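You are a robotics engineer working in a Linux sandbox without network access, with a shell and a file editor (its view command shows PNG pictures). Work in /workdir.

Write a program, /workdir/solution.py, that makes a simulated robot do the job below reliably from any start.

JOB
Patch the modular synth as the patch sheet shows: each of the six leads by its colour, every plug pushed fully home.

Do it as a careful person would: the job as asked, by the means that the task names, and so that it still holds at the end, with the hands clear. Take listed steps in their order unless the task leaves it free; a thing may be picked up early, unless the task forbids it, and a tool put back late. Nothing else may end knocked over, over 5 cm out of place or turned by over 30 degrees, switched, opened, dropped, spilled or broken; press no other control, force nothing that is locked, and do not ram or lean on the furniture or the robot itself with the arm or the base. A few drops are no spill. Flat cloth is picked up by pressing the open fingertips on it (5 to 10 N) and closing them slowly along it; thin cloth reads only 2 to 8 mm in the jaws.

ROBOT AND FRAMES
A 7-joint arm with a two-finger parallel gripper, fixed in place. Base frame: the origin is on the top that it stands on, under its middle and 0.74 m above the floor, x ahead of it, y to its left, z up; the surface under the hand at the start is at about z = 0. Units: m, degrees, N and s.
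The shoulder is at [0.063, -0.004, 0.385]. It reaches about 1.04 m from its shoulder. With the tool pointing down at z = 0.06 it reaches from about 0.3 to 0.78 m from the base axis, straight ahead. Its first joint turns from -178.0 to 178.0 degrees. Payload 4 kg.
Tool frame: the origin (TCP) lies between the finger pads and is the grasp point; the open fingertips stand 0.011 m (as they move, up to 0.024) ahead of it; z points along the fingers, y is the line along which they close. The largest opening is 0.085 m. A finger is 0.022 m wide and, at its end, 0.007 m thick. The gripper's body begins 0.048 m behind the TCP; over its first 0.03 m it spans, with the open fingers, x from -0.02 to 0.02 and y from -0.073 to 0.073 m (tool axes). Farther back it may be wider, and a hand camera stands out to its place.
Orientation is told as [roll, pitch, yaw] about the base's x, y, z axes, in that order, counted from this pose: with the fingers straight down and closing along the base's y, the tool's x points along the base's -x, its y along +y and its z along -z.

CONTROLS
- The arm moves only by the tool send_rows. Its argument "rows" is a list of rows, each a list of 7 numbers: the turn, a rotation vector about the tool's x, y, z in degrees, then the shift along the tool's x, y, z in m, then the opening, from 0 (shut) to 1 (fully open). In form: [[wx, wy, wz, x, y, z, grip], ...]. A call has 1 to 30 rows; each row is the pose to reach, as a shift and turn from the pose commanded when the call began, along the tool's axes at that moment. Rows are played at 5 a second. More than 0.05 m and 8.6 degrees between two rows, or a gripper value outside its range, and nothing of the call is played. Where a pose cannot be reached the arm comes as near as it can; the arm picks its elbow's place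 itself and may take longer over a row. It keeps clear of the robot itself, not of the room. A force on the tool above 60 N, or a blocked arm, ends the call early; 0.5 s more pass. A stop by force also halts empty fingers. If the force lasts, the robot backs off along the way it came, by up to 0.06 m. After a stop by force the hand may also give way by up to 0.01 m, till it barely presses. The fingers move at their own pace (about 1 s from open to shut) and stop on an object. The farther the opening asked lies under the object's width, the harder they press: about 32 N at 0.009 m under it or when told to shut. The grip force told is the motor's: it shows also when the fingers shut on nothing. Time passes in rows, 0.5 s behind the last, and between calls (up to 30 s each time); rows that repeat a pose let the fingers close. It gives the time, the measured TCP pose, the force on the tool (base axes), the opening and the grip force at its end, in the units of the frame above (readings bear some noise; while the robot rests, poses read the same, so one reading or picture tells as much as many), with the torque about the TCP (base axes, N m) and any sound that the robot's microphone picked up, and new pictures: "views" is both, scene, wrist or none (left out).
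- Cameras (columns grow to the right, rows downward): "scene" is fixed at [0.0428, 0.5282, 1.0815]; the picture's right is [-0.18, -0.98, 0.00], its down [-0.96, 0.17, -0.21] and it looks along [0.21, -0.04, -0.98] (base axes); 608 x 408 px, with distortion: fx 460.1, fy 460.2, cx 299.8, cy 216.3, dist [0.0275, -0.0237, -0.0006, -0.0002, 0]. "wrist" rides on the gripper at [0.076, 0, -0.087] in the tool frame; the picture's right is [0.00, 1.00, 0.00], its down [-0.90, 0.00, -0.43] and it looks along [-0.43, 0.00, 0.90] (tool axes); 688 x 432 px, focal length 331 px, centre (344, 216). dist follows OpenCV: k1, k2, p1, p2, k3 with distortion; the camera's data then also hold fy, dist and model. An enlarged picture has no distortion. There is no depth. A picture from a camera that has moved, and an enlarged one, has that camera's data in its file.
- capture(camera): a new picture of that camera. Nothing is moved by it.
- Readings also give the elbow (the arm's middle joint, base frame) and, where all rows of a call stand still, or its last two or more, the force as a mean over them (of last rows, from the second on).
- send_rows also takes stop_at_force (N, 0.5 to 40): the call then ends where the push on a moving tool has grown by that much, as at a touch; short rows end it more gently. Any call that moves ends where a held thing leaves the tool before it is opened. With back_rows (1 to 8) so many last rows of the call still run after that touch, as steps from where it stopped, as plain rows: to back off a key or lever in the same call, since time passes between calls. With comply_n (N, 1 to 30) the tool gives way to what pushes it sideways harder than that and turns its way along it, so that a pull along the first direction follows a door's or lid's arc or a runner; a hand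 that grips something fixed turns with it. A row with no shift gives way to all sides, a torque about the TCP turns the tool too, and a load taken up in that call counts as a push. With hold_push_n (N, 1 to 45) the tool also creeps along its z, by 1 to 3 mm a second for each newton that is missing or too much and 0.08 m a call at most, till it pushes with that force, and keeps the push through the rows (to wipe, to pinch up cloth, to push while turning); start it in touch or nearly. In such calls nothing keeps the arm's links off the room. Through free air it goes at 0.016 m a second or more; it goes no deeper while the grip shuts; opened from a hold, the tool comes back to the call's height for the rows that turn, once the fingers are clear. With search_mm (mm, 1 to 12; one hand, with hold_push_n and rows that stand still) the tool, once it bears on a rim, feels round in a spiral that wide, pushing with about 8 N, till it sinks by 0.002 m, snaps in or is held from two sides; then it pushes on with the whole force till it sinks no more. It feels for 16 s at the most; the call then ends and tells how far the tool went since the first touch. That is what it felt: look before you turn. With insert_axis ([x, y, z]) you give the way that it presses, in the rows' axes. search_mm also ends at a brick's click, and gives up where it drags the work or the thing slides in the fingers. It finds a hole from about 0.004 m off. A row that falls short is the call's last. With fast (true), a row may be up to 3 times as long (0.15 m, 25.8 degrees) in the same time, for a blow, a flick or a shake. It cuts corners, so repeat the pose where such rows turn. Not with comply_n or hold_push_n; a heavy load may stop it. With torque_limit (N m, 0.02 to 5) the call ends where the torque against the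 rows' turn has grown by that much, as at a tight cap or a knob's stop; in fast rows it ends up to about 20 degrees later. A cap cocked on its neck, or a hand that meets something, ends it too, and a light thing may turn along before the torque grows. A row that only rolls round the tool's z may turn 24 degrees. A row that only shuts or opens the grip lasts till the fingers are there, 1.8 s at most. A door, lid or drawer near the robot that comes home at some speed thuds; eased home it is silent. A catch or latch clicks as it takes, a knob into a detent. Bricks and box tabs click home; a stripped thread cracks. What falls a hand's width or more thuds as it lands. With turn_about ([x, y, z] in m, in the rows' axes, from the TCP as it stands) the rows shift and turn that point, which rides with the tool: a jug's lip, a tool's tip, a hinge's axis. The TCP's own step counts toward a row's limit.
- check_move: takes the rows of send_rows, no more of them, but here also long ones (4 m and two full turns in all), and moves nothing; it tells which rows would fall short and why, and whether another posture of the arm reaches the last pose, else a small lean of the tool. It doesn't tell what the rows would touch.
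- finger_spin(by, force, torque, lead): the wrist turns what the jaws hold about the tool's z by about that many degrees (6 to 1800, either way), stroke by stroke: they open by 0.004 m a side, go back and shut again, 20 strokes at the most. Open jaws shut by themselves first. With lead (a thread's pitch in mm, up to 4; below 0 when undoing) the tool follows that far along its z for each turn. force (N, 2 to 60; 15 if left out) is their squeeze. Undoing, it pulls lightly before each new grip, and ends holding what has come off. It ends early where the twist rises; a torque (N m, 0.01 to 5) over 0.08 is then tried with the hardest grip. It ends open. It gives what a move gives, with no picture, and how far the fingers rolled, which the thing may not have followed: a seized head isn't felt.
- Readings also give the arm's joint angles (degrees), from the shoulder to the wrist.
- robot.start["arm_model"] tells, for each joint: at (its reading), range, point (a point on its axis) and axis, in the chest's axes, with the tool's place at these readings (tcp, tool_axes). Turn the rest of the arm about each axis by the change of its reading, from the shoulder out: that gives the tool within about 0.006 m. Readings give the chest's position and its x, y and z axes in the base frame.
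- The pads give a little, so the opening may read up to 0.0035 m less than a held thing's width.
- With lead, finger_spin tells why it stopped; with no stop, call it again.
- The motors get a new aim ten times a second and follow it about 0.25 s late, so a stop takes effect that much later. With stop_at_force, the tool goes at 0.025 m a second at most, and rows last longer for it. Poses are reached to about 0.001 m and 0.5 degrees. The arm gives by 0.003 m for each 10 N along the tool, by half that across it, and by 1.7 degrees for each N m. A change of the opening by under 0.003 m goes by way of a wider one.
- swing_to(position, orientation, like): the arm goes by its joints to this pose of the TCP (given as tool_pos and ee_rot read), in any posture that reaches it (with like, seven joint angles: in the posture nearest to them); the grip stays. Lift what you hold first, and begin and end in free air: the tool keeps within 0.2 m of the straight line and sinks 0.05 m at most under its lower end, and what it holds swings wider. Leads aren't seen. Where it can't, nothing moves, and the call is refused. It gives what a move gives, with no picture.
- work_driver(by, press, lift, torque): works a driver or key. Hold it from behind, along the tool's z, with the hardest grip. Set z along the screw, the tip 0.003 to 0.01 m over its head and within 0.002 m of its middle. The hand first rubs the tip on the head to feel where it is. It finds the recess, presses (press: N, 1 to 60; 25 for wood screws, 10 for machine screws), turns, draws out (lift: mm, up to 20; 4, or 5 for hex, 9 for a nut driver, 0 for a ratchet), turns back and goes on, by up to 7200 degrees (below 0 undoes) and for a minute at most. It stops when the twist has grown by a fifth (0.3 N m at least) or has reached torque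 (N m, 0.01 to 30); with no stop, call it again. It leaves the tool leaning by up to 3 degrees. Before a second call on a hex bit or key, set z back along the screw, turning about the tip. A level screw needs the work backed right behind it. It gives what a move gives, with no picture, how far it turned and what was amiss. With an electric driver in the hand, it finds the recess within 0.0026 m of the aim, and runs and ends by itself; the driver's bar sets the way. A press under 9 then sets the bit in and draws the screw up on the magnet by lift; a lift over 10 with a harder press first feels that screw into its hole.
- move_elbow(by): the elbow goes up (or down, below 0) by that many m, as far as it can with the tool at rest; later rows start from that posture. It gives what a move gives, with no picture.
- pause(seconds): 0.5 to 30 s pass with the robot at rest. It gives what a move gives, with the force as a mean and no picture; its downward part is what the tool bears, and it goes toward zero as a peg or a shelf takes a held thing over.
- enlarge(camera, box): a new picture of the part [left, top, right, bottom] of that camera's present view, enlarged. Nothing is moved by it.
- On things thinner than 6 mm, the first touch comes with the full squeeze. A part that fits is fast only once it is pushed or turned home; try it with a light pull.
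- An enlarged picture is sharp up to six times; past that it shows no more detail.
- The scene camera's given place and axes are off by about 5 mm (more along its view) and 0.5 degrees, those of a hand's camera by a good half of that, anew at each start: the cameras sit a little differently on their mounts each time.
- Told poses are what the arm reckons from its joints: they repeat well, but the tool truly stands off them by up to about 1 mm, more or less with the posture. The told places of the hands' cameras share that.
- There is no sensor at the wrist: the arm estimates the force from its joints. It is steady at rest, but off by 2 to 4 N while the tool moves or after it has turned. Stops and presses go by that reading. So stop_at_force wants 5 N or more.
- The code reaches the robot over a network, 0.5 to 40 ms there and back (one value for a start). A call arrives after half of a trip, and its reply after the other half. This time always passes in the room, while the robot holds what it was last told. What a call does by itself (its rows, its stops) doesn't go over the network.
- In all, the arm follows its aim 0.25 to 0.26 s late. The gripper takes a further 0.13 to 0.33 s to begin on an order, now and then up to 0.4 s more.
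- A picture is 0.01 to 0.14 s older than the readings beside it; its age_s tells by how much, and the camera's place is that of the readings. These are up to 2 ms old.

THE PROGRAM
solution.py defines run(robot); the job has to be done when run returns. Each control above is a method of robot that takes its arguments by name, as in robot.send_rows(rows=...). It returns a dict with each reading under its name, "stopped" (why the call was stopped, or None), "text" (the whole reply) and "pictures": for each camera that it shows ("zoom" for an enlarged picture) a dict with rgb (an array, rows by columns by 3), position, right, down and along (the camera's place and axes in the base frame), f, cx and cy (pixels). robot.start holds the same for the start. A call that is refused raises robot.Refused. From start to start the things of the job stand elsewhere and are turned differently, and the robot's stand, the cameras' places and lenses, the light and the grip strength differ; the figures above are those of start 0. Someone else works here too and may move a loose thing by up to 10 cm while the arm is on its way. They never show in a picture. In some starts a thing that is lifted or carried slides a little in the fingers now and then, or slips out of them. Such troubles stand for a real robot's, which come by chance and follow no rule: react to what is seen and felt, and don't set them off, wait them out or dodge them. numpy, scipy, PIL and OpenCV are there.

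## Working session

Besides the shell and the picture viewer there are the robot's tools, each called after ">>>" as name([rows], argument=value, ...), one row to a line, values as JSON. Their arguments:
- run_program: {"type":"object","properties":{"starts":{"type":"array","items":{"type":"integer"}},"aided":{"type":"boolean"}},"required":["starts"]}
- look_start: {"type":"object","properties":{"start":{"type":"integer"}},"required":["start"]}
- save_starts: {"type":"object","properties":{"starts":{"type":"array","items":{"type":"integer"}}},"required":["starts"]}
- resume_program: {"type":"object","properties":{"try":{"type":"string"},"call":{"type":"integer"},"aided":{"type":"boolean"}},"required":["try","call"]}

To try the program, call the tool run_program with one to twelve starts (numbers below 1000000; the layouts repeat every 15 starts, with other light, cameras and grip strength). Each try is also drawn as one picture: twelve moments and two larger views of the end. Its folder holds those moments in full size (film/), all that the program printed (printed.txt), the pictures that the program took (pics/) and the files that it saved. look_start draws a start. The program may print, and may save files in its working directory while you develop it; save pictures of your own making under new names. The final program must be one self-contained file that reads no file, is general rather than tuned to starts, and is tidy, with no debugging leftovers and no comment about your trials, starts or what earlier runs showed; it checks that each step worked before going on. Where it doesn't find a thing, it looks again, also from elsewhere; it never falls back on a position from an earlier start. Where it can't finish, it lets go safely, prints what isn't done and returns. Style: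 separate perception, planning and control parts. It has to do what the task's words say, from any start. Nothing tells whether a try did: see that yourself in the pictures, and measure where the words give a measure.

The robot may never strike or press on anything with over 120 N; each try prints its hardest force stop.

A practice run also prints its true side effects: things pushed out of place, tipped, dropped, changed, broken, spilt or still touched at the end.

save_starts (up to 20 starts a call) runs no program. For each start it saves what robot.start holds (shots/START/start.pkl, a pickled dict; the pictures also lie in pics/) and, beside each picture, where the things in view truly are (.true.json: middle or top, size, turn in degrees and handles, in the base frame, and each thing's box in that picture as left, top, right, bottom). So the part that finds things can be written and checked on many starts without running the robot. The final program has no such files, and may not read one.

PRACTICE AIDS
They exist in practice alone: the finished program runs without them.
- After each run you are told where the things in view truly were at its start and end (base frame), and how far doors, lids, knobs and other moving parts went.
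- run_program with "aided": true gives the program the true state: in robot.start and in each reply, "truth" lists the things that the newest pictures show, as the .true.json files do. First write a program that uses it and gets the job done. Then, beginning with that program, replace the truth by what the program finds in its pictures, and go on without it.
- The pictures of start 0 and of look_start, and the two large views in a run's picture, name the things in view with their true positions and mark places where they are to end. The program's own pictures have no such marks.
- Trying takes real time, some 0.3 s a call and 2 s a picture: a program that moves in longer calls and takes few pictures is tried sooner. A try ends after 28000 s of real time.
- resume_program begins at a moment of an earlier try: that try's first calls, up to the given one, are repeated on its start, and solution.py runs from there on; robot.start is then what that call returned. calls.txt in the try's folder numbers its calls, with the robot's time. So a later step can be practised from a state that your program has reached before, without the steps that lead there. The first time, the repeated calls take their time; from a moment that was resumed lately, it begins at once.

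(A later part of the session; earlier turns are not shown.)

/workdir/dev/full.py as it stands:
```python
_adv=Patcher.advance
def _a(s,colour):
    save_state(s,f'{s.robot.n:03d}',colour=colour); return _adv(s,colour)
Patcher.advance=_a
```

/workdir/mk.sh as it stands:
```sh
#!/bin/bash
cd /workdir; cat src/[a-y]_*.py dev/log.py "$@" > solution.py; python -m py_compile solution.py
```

```bash
cd /workdir && cat src/o_transfer.py src/r_ctl.py dev/log.py
```

```text
def grip_for(slant):
    """A plug in the tool frame, held with the given angle between its axis and the fingers.

    The pads reach down to the plug's underside and leave its front face free.
    """
    axis, above = np.array([np.sin(slant), 0, np.cos(slant)]), np.array([np.cos(slant), 0, -np.sin(slant)])
    corners = PAD_CORNER * np.array([[1, 1, 1], [-1, 1, 1]])
    free = np.interp(slant / DEG, (30, 60, 80, 120), (5 * MM, 3.5 * MM, 1 * MM, 3 * MM))
    return Plug((corners[1] @ axis + free) * axis + ((corners @ above).min() + BODY_RADIUS) * above, axis)


def slant_of(held):
    return np.arctan2(held.axis[0], held.axis[2])


def holding(held, plug, side):
    """The tool pose that puts the held plug in the place of `plug`, with the jaws closing along `side`."""
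    under = unit(np.cross(held.axis, JAW_AXIS))
    on_tool = np.column_stack([held.axis, np.cross(under, held.axis), under])
    axes = np.column_stack([plug.axis, side, np.cross(plug.axis, side)]) @ on_tool.T
    return Pose(plug.face - axes @ held.face, axes)


def carrying(held, face, lean, dip=90 * DEG):
    """The tool pose that holds a plug at `face`, its pin dipping from the azimuth `lean`."""
    return holding(held, Plug(face, heading(lean, -dip)), heading(lean - 90 * DEG))


def backed_off(pose, by):
    return pose.shifted(-by * pose.R[:, 2])


def sampled(waypoints, steps=3):
    """Places and axes along straight lines through the waypoints."""
    p, R = np.array([pose.p for pose in waypoints]), np.array([pose.R for pose in waypoints])
    leg, share = np.repeat(np.arange(len(p) - 1), steps), np.tile(np.arange(1, steps + 1) / steps, len(p) - 1)[:, None]
    turns = rotvec_of(R[:-1].transpose(0, 2, 1) @ R[1:])
    return np.vstack([p[:1], p[leg] + share * (p[leg + 1] - p[leg])]), np.vstack([R[:1], R[leg] @ turn(share * turns[leg])])


def shortfall(value, wanted):
    return np.maximum(0, 1 - value / wanted) ** 2


class Grasp:
    """A way to pick a plug up, with the hand turned by `skew` from the plug's heading.

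    The closing jaws straighten a skewed plug.
    """

    PIVOT, MOST_ASKEW, STEEP = 16 * MM, 42 * DEG, 55 * DEG

    def __init__(self, room, plug, slant, skew):
        side = heading(azimuth_of(plug.axis) + skew - 90 * DEG)
        axis = unit(plug.axis - (plug.axis @ side) * side)
        self.askew = abs(np.arcsin(plug.axis @ side))
        self.held = grip_for(slant)
        self.opening = RELEASE_OPENING if plug.axis[2] < -0.98 else PICK_OPENING + 0.25 * MM * self.askew / DEG
        self.pose = holding(self.held, Plug(plug.point(-self.PIVOT) + self.PIVOT * axis, axis), side)
        self.over = self.pose.shifted(20 * MM * np.cross(side, axis))
        self.under = self.pose.shifted(-4 * MM * np.cross(side, axis))
        self.lifted = self.pose.shifted(20 * MM * UP)
        # The pictures are taken with a steeper hand, which keeps it off the cable.
        hover = backed_off(self.pose, 75 * MM).shifted(10 * MM * UP)
        hover = hover.turned(-max(self.STEEP + np.arcsin(hover.R[2, 2]), 0) * np.sign(hover.R[2, 0]) * side, plug.middle)
        hover = room.kinematics.uncramped(hover, plug.middle)
        self.lookouts = [hover.shifted(way * 35 * MM * hover.R[:, 1]) for way in (-1, 1)]
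        entry = self.lookouts[0].shifted(max(room.CRUISE_HEIGHT - hover.p[2], 0) * UP)
        self.entry = room.kinematics.uncramped(entry, entry.p)

    def gap(self, room):
        way = [self.entry, *self.lookouts, self.over, self.pose.toward(self.over, 0.2)]
        return room.hand_gap(*sampled(way), self.opening).min()


@dataclass
class Transfer:
    """How a plug is picked up, from which posture, and which way the hand leans at the end."""
    cost: float
    grasp: Grasp
    lean: float
    posture: np.ndarray


def strain_along(room, q, p, R, slack=0.0):
    """The cost of following each path from each posture; it is infinite where the arm cannot.

    `slack` is the share of the safety margins that may be used up.
    """
    kinematics = room.kinematics
    leeway, gap, jerk = np.full(len(q), np.inf), np.full(len(q), np.inf), np.zeros(len(q))
    for k in range(p.shape[1]):
        before, q = q, kinematics.follow(q, p[:, k], R[:, k])
        leeway, gap = np.minimum(leeway, kinematics.leeway(q)), np.minimum(gap, room.arm_gap(q))
        jerk = np.maximum(jerk, np.abs(q - before).max(1))
    cost = 1.5 * shortfall(leeway, 12 * DEG) + 2 * shortfall(gap, 30 * MM) + jerk + 0.3 * q[:, 2] ** 2
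    return np.where((leeway > -slack * 2.5 * DEG) & (gap > -slack * 8 * MM) & (jerk < 70 * DEG), cost, np.inf)


def plan_transfer(room, current, plug, delivery, swing=True):
    """The best way to pick a plug up such that the delivery can follow without letting go; else None.

    Without `swing` the arm goes on from its current posture.
    """
    low_room = room.with_floor(min(room.floor, plug.middle[2] - 12 * MM, delivery.place[2] - 12 * MM))
    tool, best = room.kinematics.pose_at(current), None
    for slant in delivery.SLANTS:
        slant_cost = delivery.SLANT_COST * abs(slant - delivery.SLANTS[0])
        if best and best.cost < slant_cost + 1.5:
            break
        leans = delivery.leans(low_room, grip_for(slant))[:8]
        options = []
        for skew in np.arange(-170, 181, 10) * DEG:
            grasp = Grasp(room, plug, slant, skew)
            if grasp.askew < Grasp.MOST_ASKEW and grasp.gap(low_room) > 0:
                cost = slant_cost + 4 * grasp.askew ** 2 + 0.5 * abs(skew) * np.hypot(*plug.axis[:2])
                cost += (plug.axis[2] ** 2 * wrapped(azimuth_of(plug.axis) + skew - delivery.facing)) ** 2
                cost += 0 if swing else grasp.pose.angle_to(tool) ** 2
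                options += [Transfer(cost + lean_cost, grasp, lean, None) for lean, lean_cost in leans]
        options.sort(key=lambda option: option.cost)
        for k in range(0, min(len(options), 96), 16):
            if not best or options[k].cost + 0.5 < best.cost:
                found = best_of(options[k:k + 16], room, low_room, current, delivery, swing)
                best = found if found and (not best or found.cost < best.cost) else best
    return best


def best_of(options, room, low_room, current, delivery, swing):
    """The cheapest of the transfers that the arm can follow, completed with its posture and strain; else None."""
    kinematics = room.kinematics
    lead_in = [] if swing else [kinematics.pose_at(current)]
    paths, free = [], []
    for option in options:
        grasp = option.grasp
        route = [grasp.lifted] + delivery.route(kinematics, grasp.held, grasp.lifted, option.lean)
        if low_room.hand_gap(*sampled(route), 2 * BODY_RADIUS).min() > 0:
            free.append(option)
            paths.append(sampled((lead_in or [grasp.entry, *grasp.lookouts]) + [grasp.pose] + route[1:]))
    if not free:
        return None
    p, R = map(np.array, zip(*paths))
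    q, index = kinematics.postures(p[:, 0], R[:, 0], SWIVELS) if swing else (np.tile(current, (len(p), 1)), np.arange(len(p)))
    if not len(q):
        return None
    cost = (np.array([option.cost for option in free])[index] + strain_along(room, q, p[index], R[index])
            + 0.15 * posture_cost(kinematics, q, current))
    k = np.argmin(cost)
    return Transfer(cost[k], free[index[k]].grasp, free[index[k]].lean, q[k]) if np.isfinite(cost[k]) else None


def choose_transfer(room, current, plugs, deliveries):
    """The cheapest (plug, transfer, delivery), else None; each delivery comes with a cost of its own."""
    least, choice = np.inf, None
    for (delivery, extra), plug in itertools.product(deliveries, plugs):
        plan = plan_transfer(room, current, plug, delivery) if extra < least else None
        if plan and plan.cost + extra < least:
            least, choice = plan.cost + extra, (plug, plan, delivery)
    return choice


def plan_lean(room, current, held, delivery):
    """The best way for the hand to lean at the end, now that it holds the plug as `held`; else None."""
    start = room.kinematics.pose_at(current)
    low_room = room.with_floor(min(room.floor, delivery.place[2] - 12 * MM))
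    leans = delivery.leans(low_room, held)
    if not leans:
        return None
    p, R = map(np.array, zip(*[sampled([start] + delivery.route(room.kinematics, held, start, lean)) for lean, _ in leans]))
    costs = strain_along(room, np.tile(current, (len(p), 1)), p, R, slack=1.0) + [cost for _, cost in leans]
    return leans[np.argmin(costs)][0] if np.isfinite(costs.min()) else None


def ground_under(point):
    """Where a plug that is let down at a point of the synth's frame comes to rest: on or at the panel, or beside it."""
    return np.r_[point[:2], 0.0 if point[0] > PANEL_U[0] - 80 * MM else TRAY_HEIGHT - PANEL_HEIGHT]


def search_spots(expected, anchor):
    """Points of the synth's frame round which a plug is sought: first where it should be, then on and round the synth."""
    spots = [(u, 0.055) for u in (-0.08, 0.07, 0.2, 0.33)] + [(u, v) for u in (0.02, 0.22) for v in (-0.07, 0.18)]
    spots += [(u, v) for u in (-0.21, -0.42) for v in (-0.06, 0.16, 0.33)]
    if anchor is not None:
        spots = [spot for spot in spots if distance(spot, jack_place(anchor)[:2]) < CABLE_LENGTH + 60 * MM]
    return [expected] + [np.r_[spot, -PANEL_HEIGHT / 2] for spot in sorted(spots, key=lambda spot: distance(spot, expected[:2]))]


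def lines_of_sight(spot):
    """Two directions from which the synth's sides hide nothing at a point; all in the synth's frame."""
    low, high = np.transpose([PANEL_U, PANEL_V]) + [[15 * MM], [-15 * MM]]
    outward = unit([*(spot[:2] - np.clip(spot[:2], low, high) + [0, 10 * MM]), 0])
    return unit([UP + 0.4 * outward + side * 0.3 * np.cross(outward, UP) for side in (1, -1)])


def other_end(plug):
    """The other plug of a lead that lies straight."""
    return Plug(plug.point(-CABLE_LENGTH - 2 * SLEEVE_END), -plug.axis)


def rear_end(synth, plug):
    """The rear plug of a lead that lies straight and level, given one of its plugs."""
    level = Plug(plug.face, heading(azimuth_of(plug.axis)))
    return level if level.axis @ synth.R[:, 1] > 0 else other_end(level)


class Delivery:
    """Carries a plug to `place`, where the hand had best lean toward the azimuth `facing`.

    The lead's other plug is either seated in the jack `anchor`, or hangs free and touches down at `landing`.
    """

    OVER_LOOPS = 75 * MM
    HANGING = 0.205  # how far the free plug's tip hangs under the held plug
    OVERHANG = 58 * MM  # and how far behind it
    OUTWARD = 4  # after so many poses of a route the lead is let come to rest

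    def __init__(self, synth, place, facing, anchor, landing):
        self.synth, self.place, self.facing, self.anchor, self.landing = synth, place, facing, anchor, landing

    def route(self, kinematics, held, start, lean):
        """The tool's poses from `start` to just over the place."""
        plug, ending = held.carried_by(start), self.ending(held, lean)
        if self.anchor is not None:
            lift = max(self.synth.p[2] + 0.6 * self.OVER_LOOPS - plug.face[2], 0)
            slack = 0.1 * (self.synth.to_base(jack_place(self.anchor)) - plug.face) * [1, 1, 0]
            lifted = start.shifted(lift * UP + slack)
            poses = [lifted.toward(ending[0], share) for share in (0, 0.25, 0.5, 0.75)]
        else:
            height, dip = self.synth.p[2] + self.OVER_LOOPS + self.HANGING, 90 * DEG - slant_of(held)
            over_landing = self.landing + self.OVERHANG * heading(self.facing)
            lifted = Pose(start.p, start.R @ turn(-max(0, 0.75 * dip + np.arcsin(plug.axis[2])) * JAW_AXIS))
            lifted = lifted.shifted((height - held.carried_by(lifted).face[2]) * UP - 0.1 * plug.axis * [1, 1, 0])
            high = carrying(held, np.r_[over_landing[:2], height], self.facing, dip)
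            touch = carrying(held, over_landing + self.HANGING * UP, self.facing, dip)
            back = 0.1 * plug.axis[2] ** 2 * start.R[:, 2] * [-1, -1, 0]
            poses = [start.toward(lifted, 0.5).shifted(back), lifted, lifted.toward(high, 0.5), high, touch]
        return [kinematics.uncramped(pose, pose.to_base(held.face)) for pose in poses + ending[:1]] + ending[1:]


class Insertion(Delivery):
    """Carries a plug to a jack, upright.

    A free other plug is laid out to the left, and the farther it gets from the synth, the more toward the front.
    So that it stays on the mat, it goes no farther that way than the lead reached as it lay at the plug `resting`.
    """

    SLANTS, SLANT_COST = np.array([30, 34, 38, 43]) * DEG, 8
    HOVER = PIN_LENGTH + 6 * MM
    STRETCH = 0.25  # how far to the left of the jack the free plug comes down
    LANE = 22 * MM

    def __init__(self, synth, resting, anchor, jack):
        u = jack_place(jack)[0] - self.STRETCH
        end = other_end(resting).seen_from(synth)
        front = end.middle[1] + max((u - end.middle[0]) * end.axis[0], 0)
        landing = synth.to_base(ground_under([u, min(max(u + 0.18, front), ROW_PITCH)]))
        facing = azimuth_of(synth.R[:, 1]) + (-30 if anchor is None else 45) * DEG
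        super().__init__(synth, synth.to_base(jack_place(jack)), facing, anchor, landing)
        self.jack = jack

    def gaps(self, room, held, leans):
        """The room that the hand has at the jack for each lean."""
        poses = [carrying(grip_for(slant_of(held)), self.place + 3 * MM * UP, lean) for lean in leans]
        return room.hand_gap(np.array([q.p for q in poses]), np.array([q.R for q in poses]), RELEASE_OPENING)

    def leans(self, room, held):
        """The ways that the hand can lean at the jack, each with its cost."""
        offsets = np.arange(-165, 181, 15) * DEG
        gaps = self.gaps(room, held, self.facing + offsets)
        costs = offsets ** 2 + 3 * shortfall(gaps, 6 * MM)
        return [(self.facing + offsets[k], costs[k]) for k in np.argsort(costs) if gaps[k] > 0]

    def ending(self, held, lean):
        """A lead that trails is drawn in low behind the jack's row, so that its cable stays stretched."""
        trailing = [(-50 * MM, self.LANE, 30 * MM), (-5 * MM, self.LANE, self.HOVER), (0, 0, self.HOVER)]
        offsets = trailing if self.anchor is None else [(0, 0, self.OVER_LOOPS), (0, 0, self.HOVER)]
        return [carrying(held, self.place + self.synth.R @ offset, lean) for offset in offsets]


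class Placement(Delivery):
    """Lays a plug down anew, when it cannot be picked up at a slant fit for plugging.

    The plug of an anchored lead is laid out to the left, and that of a loose lead as the plug `resting`.
    """

    SLANTS, SLANT_COST = np.array([80, 70, 90, 60, 100, 50, 110, 40, 120, 30]) * DEG, 2
    STRETCH = 0.205

    def __init__(self, synth, resting, anchor):
        if anchor is not None:
            face = ground_under([jack_place(anchor)[0] - self.STRETCH, ROW_PITCH / 2]) + BODY_RADIUS * UP
            resting = Plug(face, heading(195 * DEG)).carried_by(synth)
        landing = other_end(resting).tail - BODY_RADIUS * UP
        super().__init__(synth, resting.face, azimuth_of(resting.axis), anchor, landing)

    def leans(self, room, held):
        """The headings that the plug may get, each with its cost."""
        return [(self.facing + offset, offset ** 2) for offset in np.array([0, -25, 25, -50]) * DEG]

    def ending(self, held, lean):
        over = np.r_[self.place[:2], self.synth.p[2] + 0.6 * self.OVER_LOOPS]
        return [carrying(held, face, lean, 0.0) for face in (over, self.place + 4 * MM * UP)]


def jack_order(jacks):
    """The order in which a lead's jacks are taken.

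    The free plug is laid out to the left of the first one.  It should stay on or at the panel, or else get
    as far from the synth's side as it can.
    """
    left, right = sorted(jacks, key=lambda jack: jack[1])
    return [right, left] if jack_place(right)[0] > 0.1 else [left, right]


def lead_order(patch):
    """The colours from right to left, so that the panel is clear where each lead is laid out."""
    return sorted(patch, key=lambda colour: sorted(jack[1] for jack in patch[colour]), reverse=True)


# ----------------------------------------------------------------------------------------------------
# Control
# ----------------------------------------------------------------------------------------------------

class Arm:
    """Moves the robot in the base frame and takes its pictures."""

    ROW_TIME, MOST_ROWS, TURN_SPEED = 0.2, 30, 40 * DEG

    def __init__(self, robot):
        self.robot = robot
        self.reading = robot.start
        self.aim = self.pose
        self.opening = min(self.width, FULL_OPENING)
        self.heard = set()  # the sounds that came up in moves and were not struck off since
        self.mount = np.zeros(6)
        self.lens = View(robot.start["pictures"]["wrist"])
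        self.camera = Pose(self.pose.to_local(self.lens.told.p), self.pose.R.T @ self.lens.told.R)

    @property
    def pose(self):
        axes = Rotation.from_euler("xyz", self.reading["ee_rot"], degrees=True).as_matrix() @ TOOL_DOWN
        return Pose(np.array(self.reading["tool_pos"], float), axes)

    @property
    def posture(self):
        return np.radians(self.reading["joint angles"])

    @property
    def width(self):
        return self.reading["gripper_width"]

    def _listen(self):
        sounds = self.reading["text"].partition("heard:")[2].partition("\n")[0]
        self.heard |= {sound for sound in ("snap", "pop") if sound in sounds}

    def _send(self, poses, **options):
        rows = [[*np.degrees(rotvec_of(self.aim.R.T @ pose.R)), *self.aim.to_local(pose.p), self.opening / FULL_OPENING]
                for pose in poses]
        self.reading = self.robot.send_rows(rows=np.array(rows).tolist(), **options)
        self.aim = self.pose if self.reading["stopped"] else poses[-1]
        self._listen()
        return not self.reading["stopped"]

    def move(self, waypoints, speed=0.2, opening=None, blend=2, **options):
        """Goes through the poses in straight lines, easing in and out.  Tells whether it got there."""
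        if opening is not None:
            self.opening = opening
        poses = path_rows([self.aim] + list(waypoints), speed * self.ROW_TIME, self.TURN_SPEED * self.ROW_TIME, blend)
        calls = -(-len(poses) // self.MOST_ROWS)
        size = -(-len(poses) // calls)
        for k in range(0, len(poses), size):
            if not self._send(poses[k:k + size], **options):
                return False
        return True

    def set_opening(self, opening):
        self.opening = opening
        self._send([self.aim])

    def swing(self, pose, posture):
        angles = Rotation.from_matrix(pose.R @ TOOL_DOWN).as_euler("xyz", degrees=True)
        try:
            self.reading = self.robot.swing_to(position=pose.p.tolist(), orientation=angles.tolist(),
                                               like=np.degrees(posture).tolist())
        except self.robot.Refused:
            return False
        self.aim = self.pose if self.reading["stopped"] else pose
        self._listen()
        return not self.reading["stopped"]

    def overview(self):
        return View(self.robot.capture(camera="scene")["pictures"]["scene"])

    def settle(self, seconds=0.5):
        self.reading = self.robot.pause(seconds=seconds)

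    def look(self):
        self.settle()
        return self._wrist_view(self.robot.capture(camera="wrist")["pictures"]["wrist"])

    def look_closely(self, point, half, mask=True):
        """An enlarged view that shows `half` to each side of a point; `mask` marks what the hand hides."""
        self.settle()
        sight = self.camera.to_local(self.pose.to_local(point))
        size = np.array(self.lens.visible.shape[::-1])
        reach = min(half * self.lens.focal[0] / np.linalg.norm(sight), size.min() / 2)
        pixel = np.clip(self.lens.project(self.lens.told.to_base(sight)), reach, size - reach)
        box = np.r_[pixel - reach, pixel + reach].round().astype(int).tolist()
        return self._wrist_view(self.robot.enlarge(camera="wrist", box=box)["pictures"]["zoom"], mask)

    def press_down(self, force, search):
        """Feels for a hole under the held pin and pushes into it."""
        self._send([self.aim] * 10, hold_push_n=force, search_mm=search / MM, insert_axis=(-UP @ self.aim.R).tolist())
        self.aim = self.pose

    def _wrist_view(self, picture, mask=True):
        view = View(picture, self.mount)
        if mask:
            view.mask_fingers(self.pose, self.width)
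        return view


np.set_printoptions(precision=4,suppress=True,linewidth=200)
_LOG=open('log.txt','a'); _J=[None]
def L(*a): print(*a,file=_LOG,flush=True)
def _S(): return _J[0].synth if _J[0] is not None and _J[0].synth is not None else Pose(np.zeros(3),np.eye(3))
def _mm(p): return '('+' '.join(f'{x*1000:.1f}' for x in p)+')'
def _f(x):
    S=_S()
    if isinstance(x,Plug):
        if np.linalg.norm(x.face)<0.07: return f"Held[c{_mm(x.point(-.009))} pitch{np.arctan2(x.axis[0],x.axis[2])/DEG:.1f} yaw{np.arcsin(x.axis[1])/DEG:.1f} s{x.score:.2f}]"
        l=x.seen_from(S); return f"Plug[c{_mm(l.point(-.009))} az{azimuth_of(l.axis)/DEG%360:.0f} dip{-np.arcsin(l.axis[2])/DEG:.0f} s{x.score:.2f}]"
    if isinstance(x,Transfer): return f"Transfer[c{x.cost:.1f} slant{x.grasp.slant/DEG:.0f} skew{x.grasp.skew/DEG:.0f} lean{(x.lean-azimuth_of(S.R[:,0]))/DEG%360:.0f} {np.degrees(x.posture).round().astype(int)}]"
    if isinstance(x,Pose): return f"Pose[{x.p} {azimuth_of(x.R[:,0])/DEG:.1f}]"
    if isinstance(x,Sheet): return f"Sheet[{x.frame.p} {x.pitch:.4f} {x.patch}]"
    if isinstance(x,(list,tuple)): return '['+', '.join(map(_f,x[:4]))+']'
    if isinstance(x,float): return f'{x:.4f}'
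    if isinstance(x,(str,int,np.ndarray,type(None),np.bool_,set)): return str(x)
    return type(x).__name__
def _truth(T,colour):
    S=_S(); tool=_J[0].arm.pose
    for t in T:
        if colour and t['name']==colour+' patch plug':
            c=tool.to_local(t['centre']); dip=90-t.get('tilt',0); extra=''
            if np.linalg.norm(c)<0.06:
                A=[heading((t['yaw']+90+k)*DEG,-dip*DEG)@tool.R for k in (0,180)]
                extra=f"tool c{_mm(c)} "+' | '.join(f"pitch{np.arctan2(a[0],a[2])/DEG:.1f} yaw{np.arcsin(a[1])/DEG:.1f}" for a in A if a[0]>-0.2)
            elif dip>85 and abs(S.to_local(t['centre'])[2]-0.009)<0.002 and 'inspect' not in _STACK: continue
            L(f"        true {colour} c{_mm(S.to_local(t['centre']))} az{(t['yaw']+90-azimuth_of(S.R[:,0])/DEG)%180:.0f}|{(t['yaw']+90-azimuth_of(S.R[:,0])/DEG)%180+180:.0f} dip{dip}",extra)
class Logged:
    def __init__(s,r):
        s._r=r; s.start=r.start; s.Refused=r.Refused; s.n=0; s.truth=r.start.get('truth'); s.colour=None; s.last=r.start
    def __getattr__(s,name):
        f=getattr(s._r,name)
        def g(**kw):
            import pickle
            try: r=f(**kw)
            except s.Refused as e:
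                L('   REFUSED',name,e); raise
            s.n+=1
            if 'tool_pos' in r:
                s.last=r
                extra=[l for l in r['text'].split('\n') if not l.startswith(('clock','tool_pos','ee_rot','contact_f','mean f','moment','gripper_w','grip_f','joint','elbow','chest'))]
                L(f"      #{s.n} {name}{len(kw['rows']) if 'rows' in kw else ''} t={r['clock']} p={_mm(_S().to_local(r['tool_pos']))} F={r['contact_force']} w={r['gripper_width']} q={[round(x) for x in r['joint angles']]}",*extra)
            else: L(f"      #{s.n} {name}")
            if r.get('pictures'):
                k,pic=next(iter(r['pictures'].items())); j=_J[0]
                cv2.imwrite(f'v{s.n:03d}.png',np.asarray(pic['rgb'])[...,::-1])
                pickle.dump(dict(pic={a:b for a,b in pic.items() if a!='rgb'},kind=k,truth=r.get('truth'),colour=s.colour,tool=(j.arm.pose.p,j.arm.pose.R),width=j.arm.width,mount=j.arm.mount,synth=(_S().p,_S().R),stack=list(_STACK),seated=set(j.seated),held=_HELD[0]),open(f'v{s.n:03d}.pkl','wb'))
                if r.get('truth'): s.truth=r['truth']; _truth(r['truth'],s.colour)
            return r
        return g
_STACK=[]; _HELD=[None]
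def _wrap(f,name):
    def g(*a,**k):
        import time
        t=time.process_time(); _STACK.append(name)
        for x in a:
            if isinstance(x,str) and x in HUES and _J[0]: _J[0].robot.colour=x
            if name=='look_at_grip' and isinstance(x,Plug): _HELD[0]=(x.face,x.axis)
        try: r=f(*a,**k)
        except Setback as e:
            L(' '*len(_STACK)+name,'SETBACK',e); raise
        finally: _STACK.pop()
        L(' '*len(_STACK),name,*[_f(x) for x in a if isinstance(x,(str,tuple))],'->',_f((r-azimuth_of(_S().R[:,0]))/DEG%360 if name=='plan_lean' and r is not None else r),f'{time.process_time()-t:.1f}s')
        return r
    return g
for _n in ('plan_transfer','fit_synth','read_sheet','plan_lean'):
    if _n in globals(): globals()[_n]=_wrap(globals()[_n],_n)
for _n,_v in list(vars(Patcher).items()):
    if callable(_v) and not isinstance(_v,staticmethod) and _n not in ('__init__','go_to','views_of','rise','move','plug_in','fumbles_at','sightings','holds_plug','holds_something','free_jacks','is_patched'): setattr(Patcher,_n,_wrap(_v,_n))
_init=Patcher.__init__
def _i(s,robot):
    _init(s,Logged(robot)); _J[0]=s
Patcher.__init__=_i

def save_state(j,name,**extra):
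    import pickle
    def enc(x):
        if isinstance(x,Pose): return ('Pose',x.p,x.R)
        if isinstance(x,Plug): return ('Plug',x.face,x.axis,x.score)
        if isinstance(x,dict): return {k:enc(v) for k,v in x.items()}
        if isinstance(x,tuple): return ('tuple',*map(enc,x))
        if isinstance(x,list): return list(map(enc,x))
        return x
    d={k:enc(v) for k,v in vars(j).items() if k not in('robot','arm','kinematics','room')}
    pickle.dump(dict(j=d,room=enc(dict(floor=j.room.floor,boxes=j.room.boxes,rods=j.room.rods)),arm=enc(dict(aim=j.arm.aim,opening=j.arm.opening,mount=j.arm.mount)),reading=j.arm.reading,start=j.robot.start,n=j.robot.n,extra=enc(extra)),open(f'state_{name}.pkl','wb'))
    L('SAVED',name,'call',j.robot.n)
def load_state(robot,path):
    import pickle
    def dec(x):
        if isinstance(x,tuple): return Pose(*x[1:]) if x[0]=='Pose' else Plug(*x[1:]) if x[0]=='Plug' else tuple(map(dec,x[1:]))
        if isinstance(x,dict): return {k:dec(v) for k,v in x.items()}
        if isinstance(x,list): return list(map(dec,x))
        return x
    d=pickle.load(open(path,'rb'))
    class R:
        start=d['start']; Refused=robot.Refused
        def __getattr__(s,n): return getattr(robot,n)
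    j=Patcher(R()); vars(j).update(dec(d['j'])); vars(j.room).update(dec(d['room'])); vars(j.arm).update(dec(d['arm'])); j.arm.reading=d['reading']; j.robot.n=d['n']
    return j,dec(d['extra'])
_gi=Grasp.__init__
def _g(s,room,plug,slant,skew):
    _gi(s,room,plug,slant,skew); s.slant,s.skew=slant,skew
Grasp.__init__=_g
```

```bash
cd /workdir && ./mk.sh dev/full.py && python -c "
for s in (9005,9013,9104,9116,9007,9010): print(s, s%15)"
```

```text
9005 5
9013 13
9104 14
9116 11
9007 7
9010 10
```

>>> run_program(starts=[9005,9013,9104,9116,9007,9010], aided=true)

```text
start 9005: the program ran to its end; ended at 732 s after 410 calls; force stops 0; side effects: none; picture: runs/026_start9005/film.png
truly, at the start (base frame, m): yellow patch lead middle [0.322, 0.367, 0.012]; yellow patch plug middle [0.189, 0.373, 0.014], turned -92.0 degrees; yellow patch plug middle [0.454, 0.361, 0.014], turned -93.0 degrees; green patch lead middle [0.323, 0.407, 0.012]; green patch plug middle [0.191, 0.413, 0.014], turned -92.0 degrees; green patch plug middle [0.456, 0.401, 0.014], turned -93.0 degrees; red patch lead middle [0.325, 0.447, 0.012]; red patch plug middle [0.192, 0.453, 0.014], turned -92.0 degrees; red patch plug middle [0.458, 0.441, 0.014], turned -93.0 degrees; blue patch lead middle [0.327, 0.487, 0.012]; blue patch plug middle [0.194, 0.493, 0.014], turned -92.0 degrees; blue patch plug middle [0.46, 0.481, 0.014], turned -93.0 degrees; orange patch lead middle [0.329, 0.527, 0.012]; orange patch plug middle [0.196, 0.533, 0.014], turned -92.0 degrees; orange patch plug middle [0.461, 0.521, 0.014], turned -93.0 degrees; purple patch lead middle [0.33, 0.567, 0.012]
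truly, at the end (base frame, m): yellow patch lead middle [0.246, 0.219, 0.121]; yellow patch plug middle [0.298, 0.204, 0.064], turned -153.0 degrees; yellow patch plug middle [0.246, 0.249, 0.064], turned -51.0 degrees; green patch lead middle [0.258, 0.183, 0.126]; green patch plug middle [0.311, 0.149, 0.064], turned -95.0 degrees; red patch lead middle [0.271, 0.129, 0.125]; red patch plug middle [0.265, 0.168, 0.064], turned 153.0 degrees; red patch plug middle [0.324, 0.095, 0.064], turned -51.0 degrees; blue patch lead middle [0.275, 0.111, 0.094]; blue patch plug middle [0.272, 0.14, 0.064], turned 159.0 degrees; blue patch plug middle [0.33, 0.068, 0.064], turned -52.0 degrees; orange patch lead middle [0.29, 0.044, 0.128]; orange patch plug middle [0.291, 0.059, 0.064], turned 166.0 degrees; orange patch plug middle [0.337, 0.04, 0.064], turned -93.0 degrees; purple patch lead middle [0.293, 0.06, 0.127]; purple patch plug middle [0.278, 0.113, 0.064], turned 163.0 degrees
All six leads are patched.

start 9013: the program ran to its end; ended at 710 s after 396 calls; force stops 0; side effects: none; picture: runs/026_start9013/film.png
truly, at the start (base frame, m): yellow patch lead middle [0.306, 0.433, 0.012]; yellow patch plug middle [0.173, 0.437, 0.014], turned -92.0 degrees; yellow patch plug middle [0.439, 0.429, 0.014], turned -92.0 degrees; green patch lead middle [0.307, 0.473, 0.012]; green patch plug middle [0.175, 0.477, 0.014], turned -92.0 degrees; green patch plug middle [0.44, 0.469, 0.014], turned -92.0 degrees; red patch lead middle [0.309, 0.514, 0.012]; red patch plug middle [0.176, 0.517, 0.014], turned -92.0 degrees; red patch plug middle [0.442, 0.509, 0.014], turned -92.0 degrees; blue patch lead middle [0.31, 0.553, 0.012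]; blue patch plug middle [0.177, 0.557, 0.014], turned -92.0 degrees; blue patch plug middle [0.443, 0.549, 0.014], turned -92.0 degrees; orange patch lead middle [0.311, 0.593, 0.012]; orange patch plug middle [0.178, 0.597, 0.014], turned -92.0 degrees; orange patch plug middle [0.444, 0.589, 0.014], turned -92.0 degrees; purple patch lead middle [0.312, 0.633, 0.012]
truly, at the end (base frame, m): yellow patch lead middle [0.215, 0.269, 0.119]; yellow patch plug middle [0.218, 0.296, 0.064], turned -51.0 degrees; green patch lead middle [0.229, 0.23, 0.127]; green patch plug middle [0.28, 0.194, 0.064], turned -97.0 degrees; red patch lead middle [0.239, 0.175, 0.125]; red patch plug middle [0.235, 0.214, 0.064], turned 157.0 degrees; red patch plug middle [0.291, 0.139, 0.064], turned -52.0 degrees; blue patch lead middle [0.243, 0.157, 0.095]; blue patch plug middle [0.24, 0.186, 0.064], turned 160.0 degrees; blue patch plug middle [0.297, 0.112, 0.064], turned -55.0 degrees; orange patch lead middle [0.255, 0.089, 0.128]; orange patch plug middle [0.257, 0.104, 0.064], turned 163.0 degrees; orange patch plug middle [0.302, 0.085, 0.064], turned -96.0 degrees; purple patch lead middle [0.258, 0.105, 0.126]; purple patch plug middle [0.246, 0.159, 0.064], turned 161.0 degrees; purple patch plug middle [0.308, 0.057, 0.064], turned -98.0 degrees
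All six leads are patched.

start 9104: the program ran to its end; ended at 769 s after 429 calls; force stops 0; side effects: none; picture: runs/026_start9104/film.png
truly, at the start (base frame, m): yellow patch lead middle [0.256, 0.397, 0.012]; yellow patch plug middle [0.124, 0.388, 0.014], turned -86.0 degrees; yellow patch plug middle [0.389, 0.405, 0.014], turned -87.0 degrees; green patch lead middle [0.254, 0.436, 0.012]; green patch plug middle [0.121, 0.428, 0.014], turned -86.0 degrees; green patch plug middle [0.387, 0.445, 0.014], turned -87.0 degrees; red patch lead middle [0.251, 0.476, 0.012]; red patch plug middle [0.119, 0.468, 0.014], turned -86.0 degrees; red patch plug middle [0.384, 0.484, 0.014], turned -87.0 degrees; blue patch lead middle [0.249, 0.516, 0.012]; blue patch plug middle [0.116, 0.508, 0.014], turned -86.0 degrees; blue patch plug middle [0.382, 0.524, 0.014], turned -87.0 degrees; orange patch lead middle [0.247, 0.556, 0.012]; orange patch plug middle [0.114, 0.548, 0.014], turned -86.0 degrees; orange patch plug middle [0.379, 0.564, 0.014], turned -87.0 degrees; purple patch lead middle [0.244, 0.596, 0.012]
truly, at the end (base frame, m): yellow patch lead middle [0.234, 0.258, 0.12]; yellow patch plug middle [0.271, 0.249, 0.064], turned -176.0 degrees; yellow patch plug middle [0.235, 0.307, 0.064], turned -69.0 degrees; green patch lead middle [0.229, 0.242, 0.127]; green patch plug middle [0.233, 0.279, 0.064], turned 145.0 degrees; green patch plug middle [0.268, 0.193, 0.064], turned -97.0 degrees; red patch lead middle [0.226, 0.184, 0.126]; red patch plug middle [0.229, 0.223, 0.064], turned 140.0 degrees; red patch plug middle [0.264, 0.137, 0.064], turned -67.0 degrees; blue patch lead middle [0.223, 0.166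, 0.093]; blue patch plug middle [0.228, 0.195, 0.064], turned 144.0 degrees; blue patch plug middle [0.263, 0.109, 0.064], turned -69.0 degrees; orange patch lead middle [0.217, 0.096, 0.128]; orange patch plug middle [0.222, 0.111, 0.064], turned 148.0 degrees; orange patch plug middle [0.261, 0.081, 0.064], turned -110.0 degrees; purple patch lead middle [0.224, 0.112, 0.126]
All six leads are patched.

start 9116: the program ran to its end; ended at 752 s after 405 calls; force stops 0; side effects: none; picture: runs/026_start9116/film.png
truly, at the start (base frame, m): yellow patch lead middle [0.337, 0.275, 0.012]; yellow patch plug middle [0.204, 0.266, 0.014], turned -86.0 degrees; yellow patch plug middle [0.47, 0.283, 0.014], turned -86.0 degrees; green patch lead middle [0.334, 0.315, 0.012]; green patch plug middle [0.202, 0.306, 0.014], turned -86.0 degrees; green patch plug middle [0.467, 0.323, 0.014], turned -86.0 degrees; red patch lead middle [0.332, 0.355, 0.012]; red patch plug middle [0.199, 0.346, 0.014], turned -86.0 degrees; red patch plug middle [0.464, 0.363, 0.014], turned -86.0 degrees; blue patch lead middle [0.329, 0.395, 0.012]; blue patch plug middle [0.196, 0.386, 0.014], turned -86.0 degrees; blue patch plug middle [0.462, 0.403, 0.014], turned -86.0 degrees; orange patch lead middle [0.327, 0.435, 0.012]; orange patch plug middle [0.194, 0.426, 0.014], turned -86.0 degrees; orange patch plug middle [0.459, 0.443, 0.014], turned -86.0 degrees; purple patch lead middle [0.324, 0.474, 0.012]
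truly, at the end (base frame, m): yellow patch lead middle [0.271, 0.146, 0.122]; yellow patch plug middle [0.317, 0.126, 0.064], turned -166.0 degrees; yellow patch plug middle [0.275, 0.181, 0.064], turned -62.0 degrees; green patch lead middle [0.272, 0.113, 0.125]; green patch plug middle [0.276, 0.153, 0.064], turned 144.0 degrees; green patch plug middle [0.318, 0.07, 0.064], turned -107.0 degrees; red patch lead middle [0.274, 0.058, 0.125]; red patch plug middle [0.277, 0.097, 0.064], turned 140.0 degrees; red patch plug middle [0.319, 0.014, 0.064], turned -64.0 degrees; blue patch lead middle [0.274, 0.041, 0.103]; blue patch plug middle [0.278, 0.069, 0.064], turned 150.0 degrees; blue patch plug middle [0.319, -0.014, 0.064], turned -64.0 degrees; orange patch lead middle [0.275, -0.03, 0.128]; orange patch plug middle [0.279, -0.015, 0.064], turned 157.0 degrees; orange patch plug middle [0.32, -0.042, 0.064], turned -106.0 degrees; purple patch lead middle [0.28, -0.015, 0.126]
All six leads are patched.

start 9007: the program ran to its end; ended at 721 s after 393 calls; force stops 0; side effects: none; picture: runs/026_start9007/film.png
truly, at the start (base frame, m): yellow patch lead middle [0.346, 0.41, 0.012]; yellow patch plug middle [0.213, 0.403, 0.014], turned -87.0 degrees; yellow patch plug middle [0.479, 0.417, 0.014], turned -87.0 degrees; green patch lead middle [0.344, 0.45, 0.012]; green patch plug middle [0.211, 0.443, 0.014], turned -87.0 degrees; green patch plug middle [0.476, 0.457, 0.014], turned -87.0 degrees; red patch lead middle [0.342, 0.49, 0.012]; red patch plug middle [0.209, 0.483, 0.014], turned -87.0 degrees; red patch plug middle [0.474, 0.497, 0.014], turned -87.0 degrees; blue patch lead middle [0.339, 0.53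, 0.012]; blue patch plug middle [0.207, 0.523, 0.014], turned -87.0 degrees; blue patch plug middle [0.472, 0.537, 0.014], turned -87.0 degrees; orange patch lead middle [0.337, 0.57, 0.012]; orange patch plug middle [0.205, 0.563, 0.014], turned -87.0 degrees; orange patch plug middle [0.47, 0.577, 0.014], turned -87.0 degrees; purple patch lead middle [0.335, 0.61, 0.012]
truly, at the end (base frame, m): yellow patch lead middle [0.251, 0.247, 0.121]; yellow patch plug middle [0.285, 0.24, 0.064], turned 172.0 degrees; yellow patch plug middle [0.247, 0.297, 0.064], turned -63.0 degrees; green patch lead middle [0.245, 0.233, 0.128]; green patch plug middle [0.246, 0.269, 0.064], turned 140.0 degrees; green patch plug middle [0.283, 0.184, 0.064], turned -109.0 degrees; red patch lead middle [0.239, 0.174, 0.125]; red patch plug middle [0.244, 0.213, 0.064], turned 144.0 degrees; red patch plug middle [0.282, 0.128, 0.064], turned -65.0 degrees; blue patch lead middle [0.24, 0.156, 0.092]; blue patch plug middle [0.243, 0.185, 0.064], turned 147.0 degrees; blue patch plug middle [0.281, 0.1, 0.064], turned -67.0 degrees; orange patch lead middle [0.235, 0.087, 0.126]; orange patch plug middle [0.241, 0.101, 0.064], turned 149.0 degrees; orange patch plug middle [0.28, 0.072, 0.064], turned -108.0 degrees; purple patch lead middle [0.241, 0.102, 0.125]
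All six leads are patched.

start 9010: the program ran to its end; ended at 731 s after 395 calls; force stops 0; side effects: none; picture: runs/026_start9010/film.png
truly, at the start (base frame, m): yellow patch lead middle [0.314, 0.344, 0.012]; yellow patch plug middle [0.181, 0.337, 0.014], turned -87.0 degrees; yellow patch plug middle [0.447, 0.35, 0.014], turned -87.0 degrees; green patch lead middle [0.312, 0.384, 0.012]; green patch plug middle [0.179, 0.377, 0.014], turned -87.0 degrees; green patch plug middle [0.445, 0.39, 0.014], turned -87.0 degrees; red patch lead middle [0.31, 0.424, 0.012]; red patch plug middle [0.177, 0.417, 0.014], turned -87.0 degrees; red patch plug middle [0.443, 0.43, 0.014], turned -87.0 degrees; blue patch lead middle [0.308, 0.464, 0.012]; blue patch plug middle [0.175, 0.457, 0.014], turned -87.0 degrees; blue patch plug middle [0.441, 0.47, 0.014], turned -87.0 degrees; orange patch lead middle [0.306, 0.504, 0.012]; orange patch plug middle [0.173, 0.497, 0.014], turned -87.0 degrees; orange patch plug middle [0.439, 0.51, 0.014], turned -87.0 degrees; purple patch lead middle [0.304, 0.544, 0.012]
truly, at the end (base frame, m): yellow patch lead middle [0.275, 0.184, 0.119]; yellow patch plug middle [0.312, 0.176, 0.064], turned 170.0 degrees; yellow patch plug middle [0.275, 0.234, 0.064], turned -66.0 degrees; green patch lead middle [0.27, 0.169, 0.126]; green patch plug middle [0.274, 0.206, 0.064], turned 143.0 degrees; green patch plug middle [0.31, 0.12, 0.064], turned -94.0 degrees; red patch lead middle [0.267, 0.111, 0.126]; red patch plug middle [0.271, 0.15, 0.064], turned 128.0 degrees; red patch plug middle [0.308, 0.064, 0.064], turned -66.0 degrees; blue patch lead middle [0.266, 0.093, 0.093];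 blue patch plug middle [0.27, 0.122, 0.064], turned 144.0 degrees; blue patch plug middle [0.307, 0.036, 0.064], turned -68.0 degrees; orange patch lead middle [0.261, 0.024, 0.128]; orange patch plug middle [0.266, 0.038, 0.064], turned 146.0 degrees; orange patch plug middle [0.305, 0.008, 0.064], turned -109.0 degrees; purple patch lead middle [0.267, 0.039, 0.126]
All six leads are patched.
```

```bash
cd /workdir && python dev/brief.py runs/026_* ; for r in runs/026_*; do echo == $r; grep -E "check_synth|inspect |SETBACK|measure_synth" $r/log.txt | cut -c1-150; done
```

```text
== runs/026_start9005
   measure_synth -> None 5.8s
   check_synth -> None 0.1s
   inspect yellow (0, 0) (-0.9 -0.6 0.5) 0.34
   inspect yellow (1, 2) (-1.6 -0.4 0.5) 0.3
   inspect green (0, 1) (-1.1 -1.3 0.5) 0.3
   inspect green (1, 4) (-1.1 -1.3 0.5) 0.34
   inspect red (0, 3) (-1.1 -1.3 0.0) 0.34
   inspect blue (0, 4) (-1.1 -1.3 -0.5) 0.35
   inspect -> None 0.6s
   inspect red (1, 6) (-0.9 -0.6 0.0) 0.38
   inspect blue (1, 7) (-0.9 -0.6 -1.0) 0.35
   inspect orange (0, 7) (-1.1 -1.3 -1.0) 0.24
   inspect orange (1, 8) (-0.9 -0.6 -0.5) 0.34
   inspect purple (0, 5) (-0.9 -0.6 0.0) 0.22
   inspect purple (1, 9) (-0.9 -0.6 -1.0) 0.28
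   inspect -> None 0.6s
== runs/026_start9007
   measure_synth -> None 5.7s
   check_synth -> None 0.1s
   inspect yellow (0, 0) (0.7 0.0 -1.5) 0.34
   inspect yellow (1, 2) (0.7 0.0 -1.0) 0.29
   inspect green (0, 1) (0.8 -0.7 -1.5) 0.29
   inspect green (1, 4) (1.5 0.0 0.0) 0.33
   inspect red (0, 3) (0.7 0.0 -0.5) 0.4
   inspect blue (0, 4) (0.8 -0.7 -1.5) 0.3
   inspect -> None 0.6s
   inspect red (1, 6) (1.5 -0.7 -0.5) 0.36
   inspect blue (1, 7) (0.8 -0.7 -0.5) 0.36
   inspect orange (0, 7) (0.8 -0.7 0.0) 0.26
   inspect orange (1, 8) (0.8 -0.7 -0.5) 0.33
   inspect purple (0, 5) (0.8 -1.5 -1.5) 0.21
   inspect purple (1, 9) (0.8 -0.7 -0.5) 0.3
   inspect -> None 0.7s
== runs/026_start9010
   measure_synth -> None 5.9s
   check_synth -> None 0.1s
   inspect yellow (0, 0) (0.7 0.8 0.5) 0.28
   inspect yellow (1, 2) (0.7 0.8 -1.5) 0.22
   inspect green (0, 1) (0.7 0.8 -1.0) 0.26
   inspect green (1, 4) (1.5 0.8 0.0) 0.25
   inspect red (0, 3) (0.7 0.8 -0.5) 0.3
   inspect blue (0, 4) (0.7 1.5 0.0) 0.24
   inspect -> None 0.6s
   inspect red (1, 6) (0.7 0.0 -0.5) 0.3
   inspect blue (1, 7) (0.7 0.0 -1.5) 0.29
   inspect orange (0, 7) (0.7 0.0 0.5) 0.25
   inspect orange (1, 8) (0.7 0.8 -0.5) 0.29
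   inspect purple (0, 5) (0.8 -0.7 -2.0) 0.2
   inspect purple (1, 9) (0.7 0.8 0.0) 0.26
   inspect -> None 0.6s
== runs/026_start9013
   measure_synth -> None 5.8s
   check_synth -> None 0.1s
   inspect yellow (0, 0) (0.0 0.0 1.0) 0.34
   inspect yellow (1, 2) (-0.9 -0.6 0.5) 0.28
   inspect green (0, 1) (-0.2 -0.7 0.0) 0.29
   inspect green (1, 4) (-0.2 -0.7 0.5) 0.3
   inspect red (0, 3) (-0.2 -0.7 0.0) 0.34
   inspect blue (0, 4) (-0.9 -0.6 0.5) 0.36
   inspect -> None 0.6s
   inspect red (1, 6) (-0.2 -0.7 0.0) 0.39
   inspect blue (1, 7) (-0.2 -0.7 0.0) 0.35
   inspect orange (0, 7) (-0.2 -0.7 -0.5) 0.24
   inspect orange (1, 8) (-0.2 -0.7 -0.5) 0.35
   inspect purple (0, 5) (-0.2 -0.7 0.5) 0.26
   inspect purple (1, 9) (-0.2 -0.7 0.5) 0.28
   inspect -> None 0.6s
== runs/026_start9104
   measure_synth -> None 5.9s
   check_synth -> None 0.1s
   inspect yellow (0, 0) (1.5 -0.7 -0.5) 0.24
   inspect yellow (1, 2) (1.5 0.1 0.0) 0.22
   inspect green (0, 1) (1.5 -0.7 0.0) 0.24
   inspect green (1, 4) (1.5 0.1 -0.5) 0.26
   inspect red (0, 3) (1.5 0.1 -1.0) 0.31
   inspect blue (0, 4) (1.5 0.1 -0.5) 0.29
   inspect -> None 0.6s
   inspect red (1, 6) (1.5 0.1 1.5) 0.25
   inspect blue (1, 7) (1.5 0.8 0.5) 0.28
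   inspect orange (0, 7) (1.5 0.1 0.0) 0.23
   inspect orange (1, 8) (1.5 0.1 1.5) 0.26
   inspect purple (0, 5) (1.5 -0.7 -0.5) 0.16
   inspect purple (1, 9) (1.5 0.1 1.5) 0.25
   inspect -> None 0.6s
== runs/026_start9116
   measure_synth -> None 5.9s
   check_synth -> None 0.1s
   inspect yellow (0, 0) (0.7 -0.0 0.0) 0.31
   inspect yellow (1, 2) (0.8 0.7 1.0) 0.26
   inspect green (0, 1) (0.8 0.7 0.5) 0.29
   inspect green (1, 4) (0.8 0.7 1.0) 0.28
   inspect red (0, 3) (0.7 -0.0 -1.5) 0.36
   inspect blue (0, 4) (0.8 0.7 -0.5) 0.34
   inspect -> None 0.6s
   inspect red (1, 6) (0.7 -0.0 0.0) 0.38
   inspect blue (1, 7) (0.7 -0.0 0.5) 0.34
   inspect orange (0, 7) (0.7 -0.0 1.0) 0.25
   inspect orange (1, 8) (0.7 -0.0 -0.5) 0.35
   inspect purple (0, 5) (0.7 -0.0 0.5) 0.3
   inspect purple (1, 9) (0.7 -0.0 0.5) 0.3
   inspect -> None 0.6sTraceback (most recent call last):
  File "/workdir/dev/brief.py", line 4, in <module>
    Ls=open(f'/workdir/runs/{r}/log.txt').read().split('\n'); print('===',r); out=[]; cur=''; n='0'; insp=[]
       ~~~~^^^^^^^^^^^^^^^^^^^^^^^^^^^^^^
FileNotFoundError: [Errno 2] No such file or directory: '/workdir/runs/runs/026_start9005/log.txt'
```

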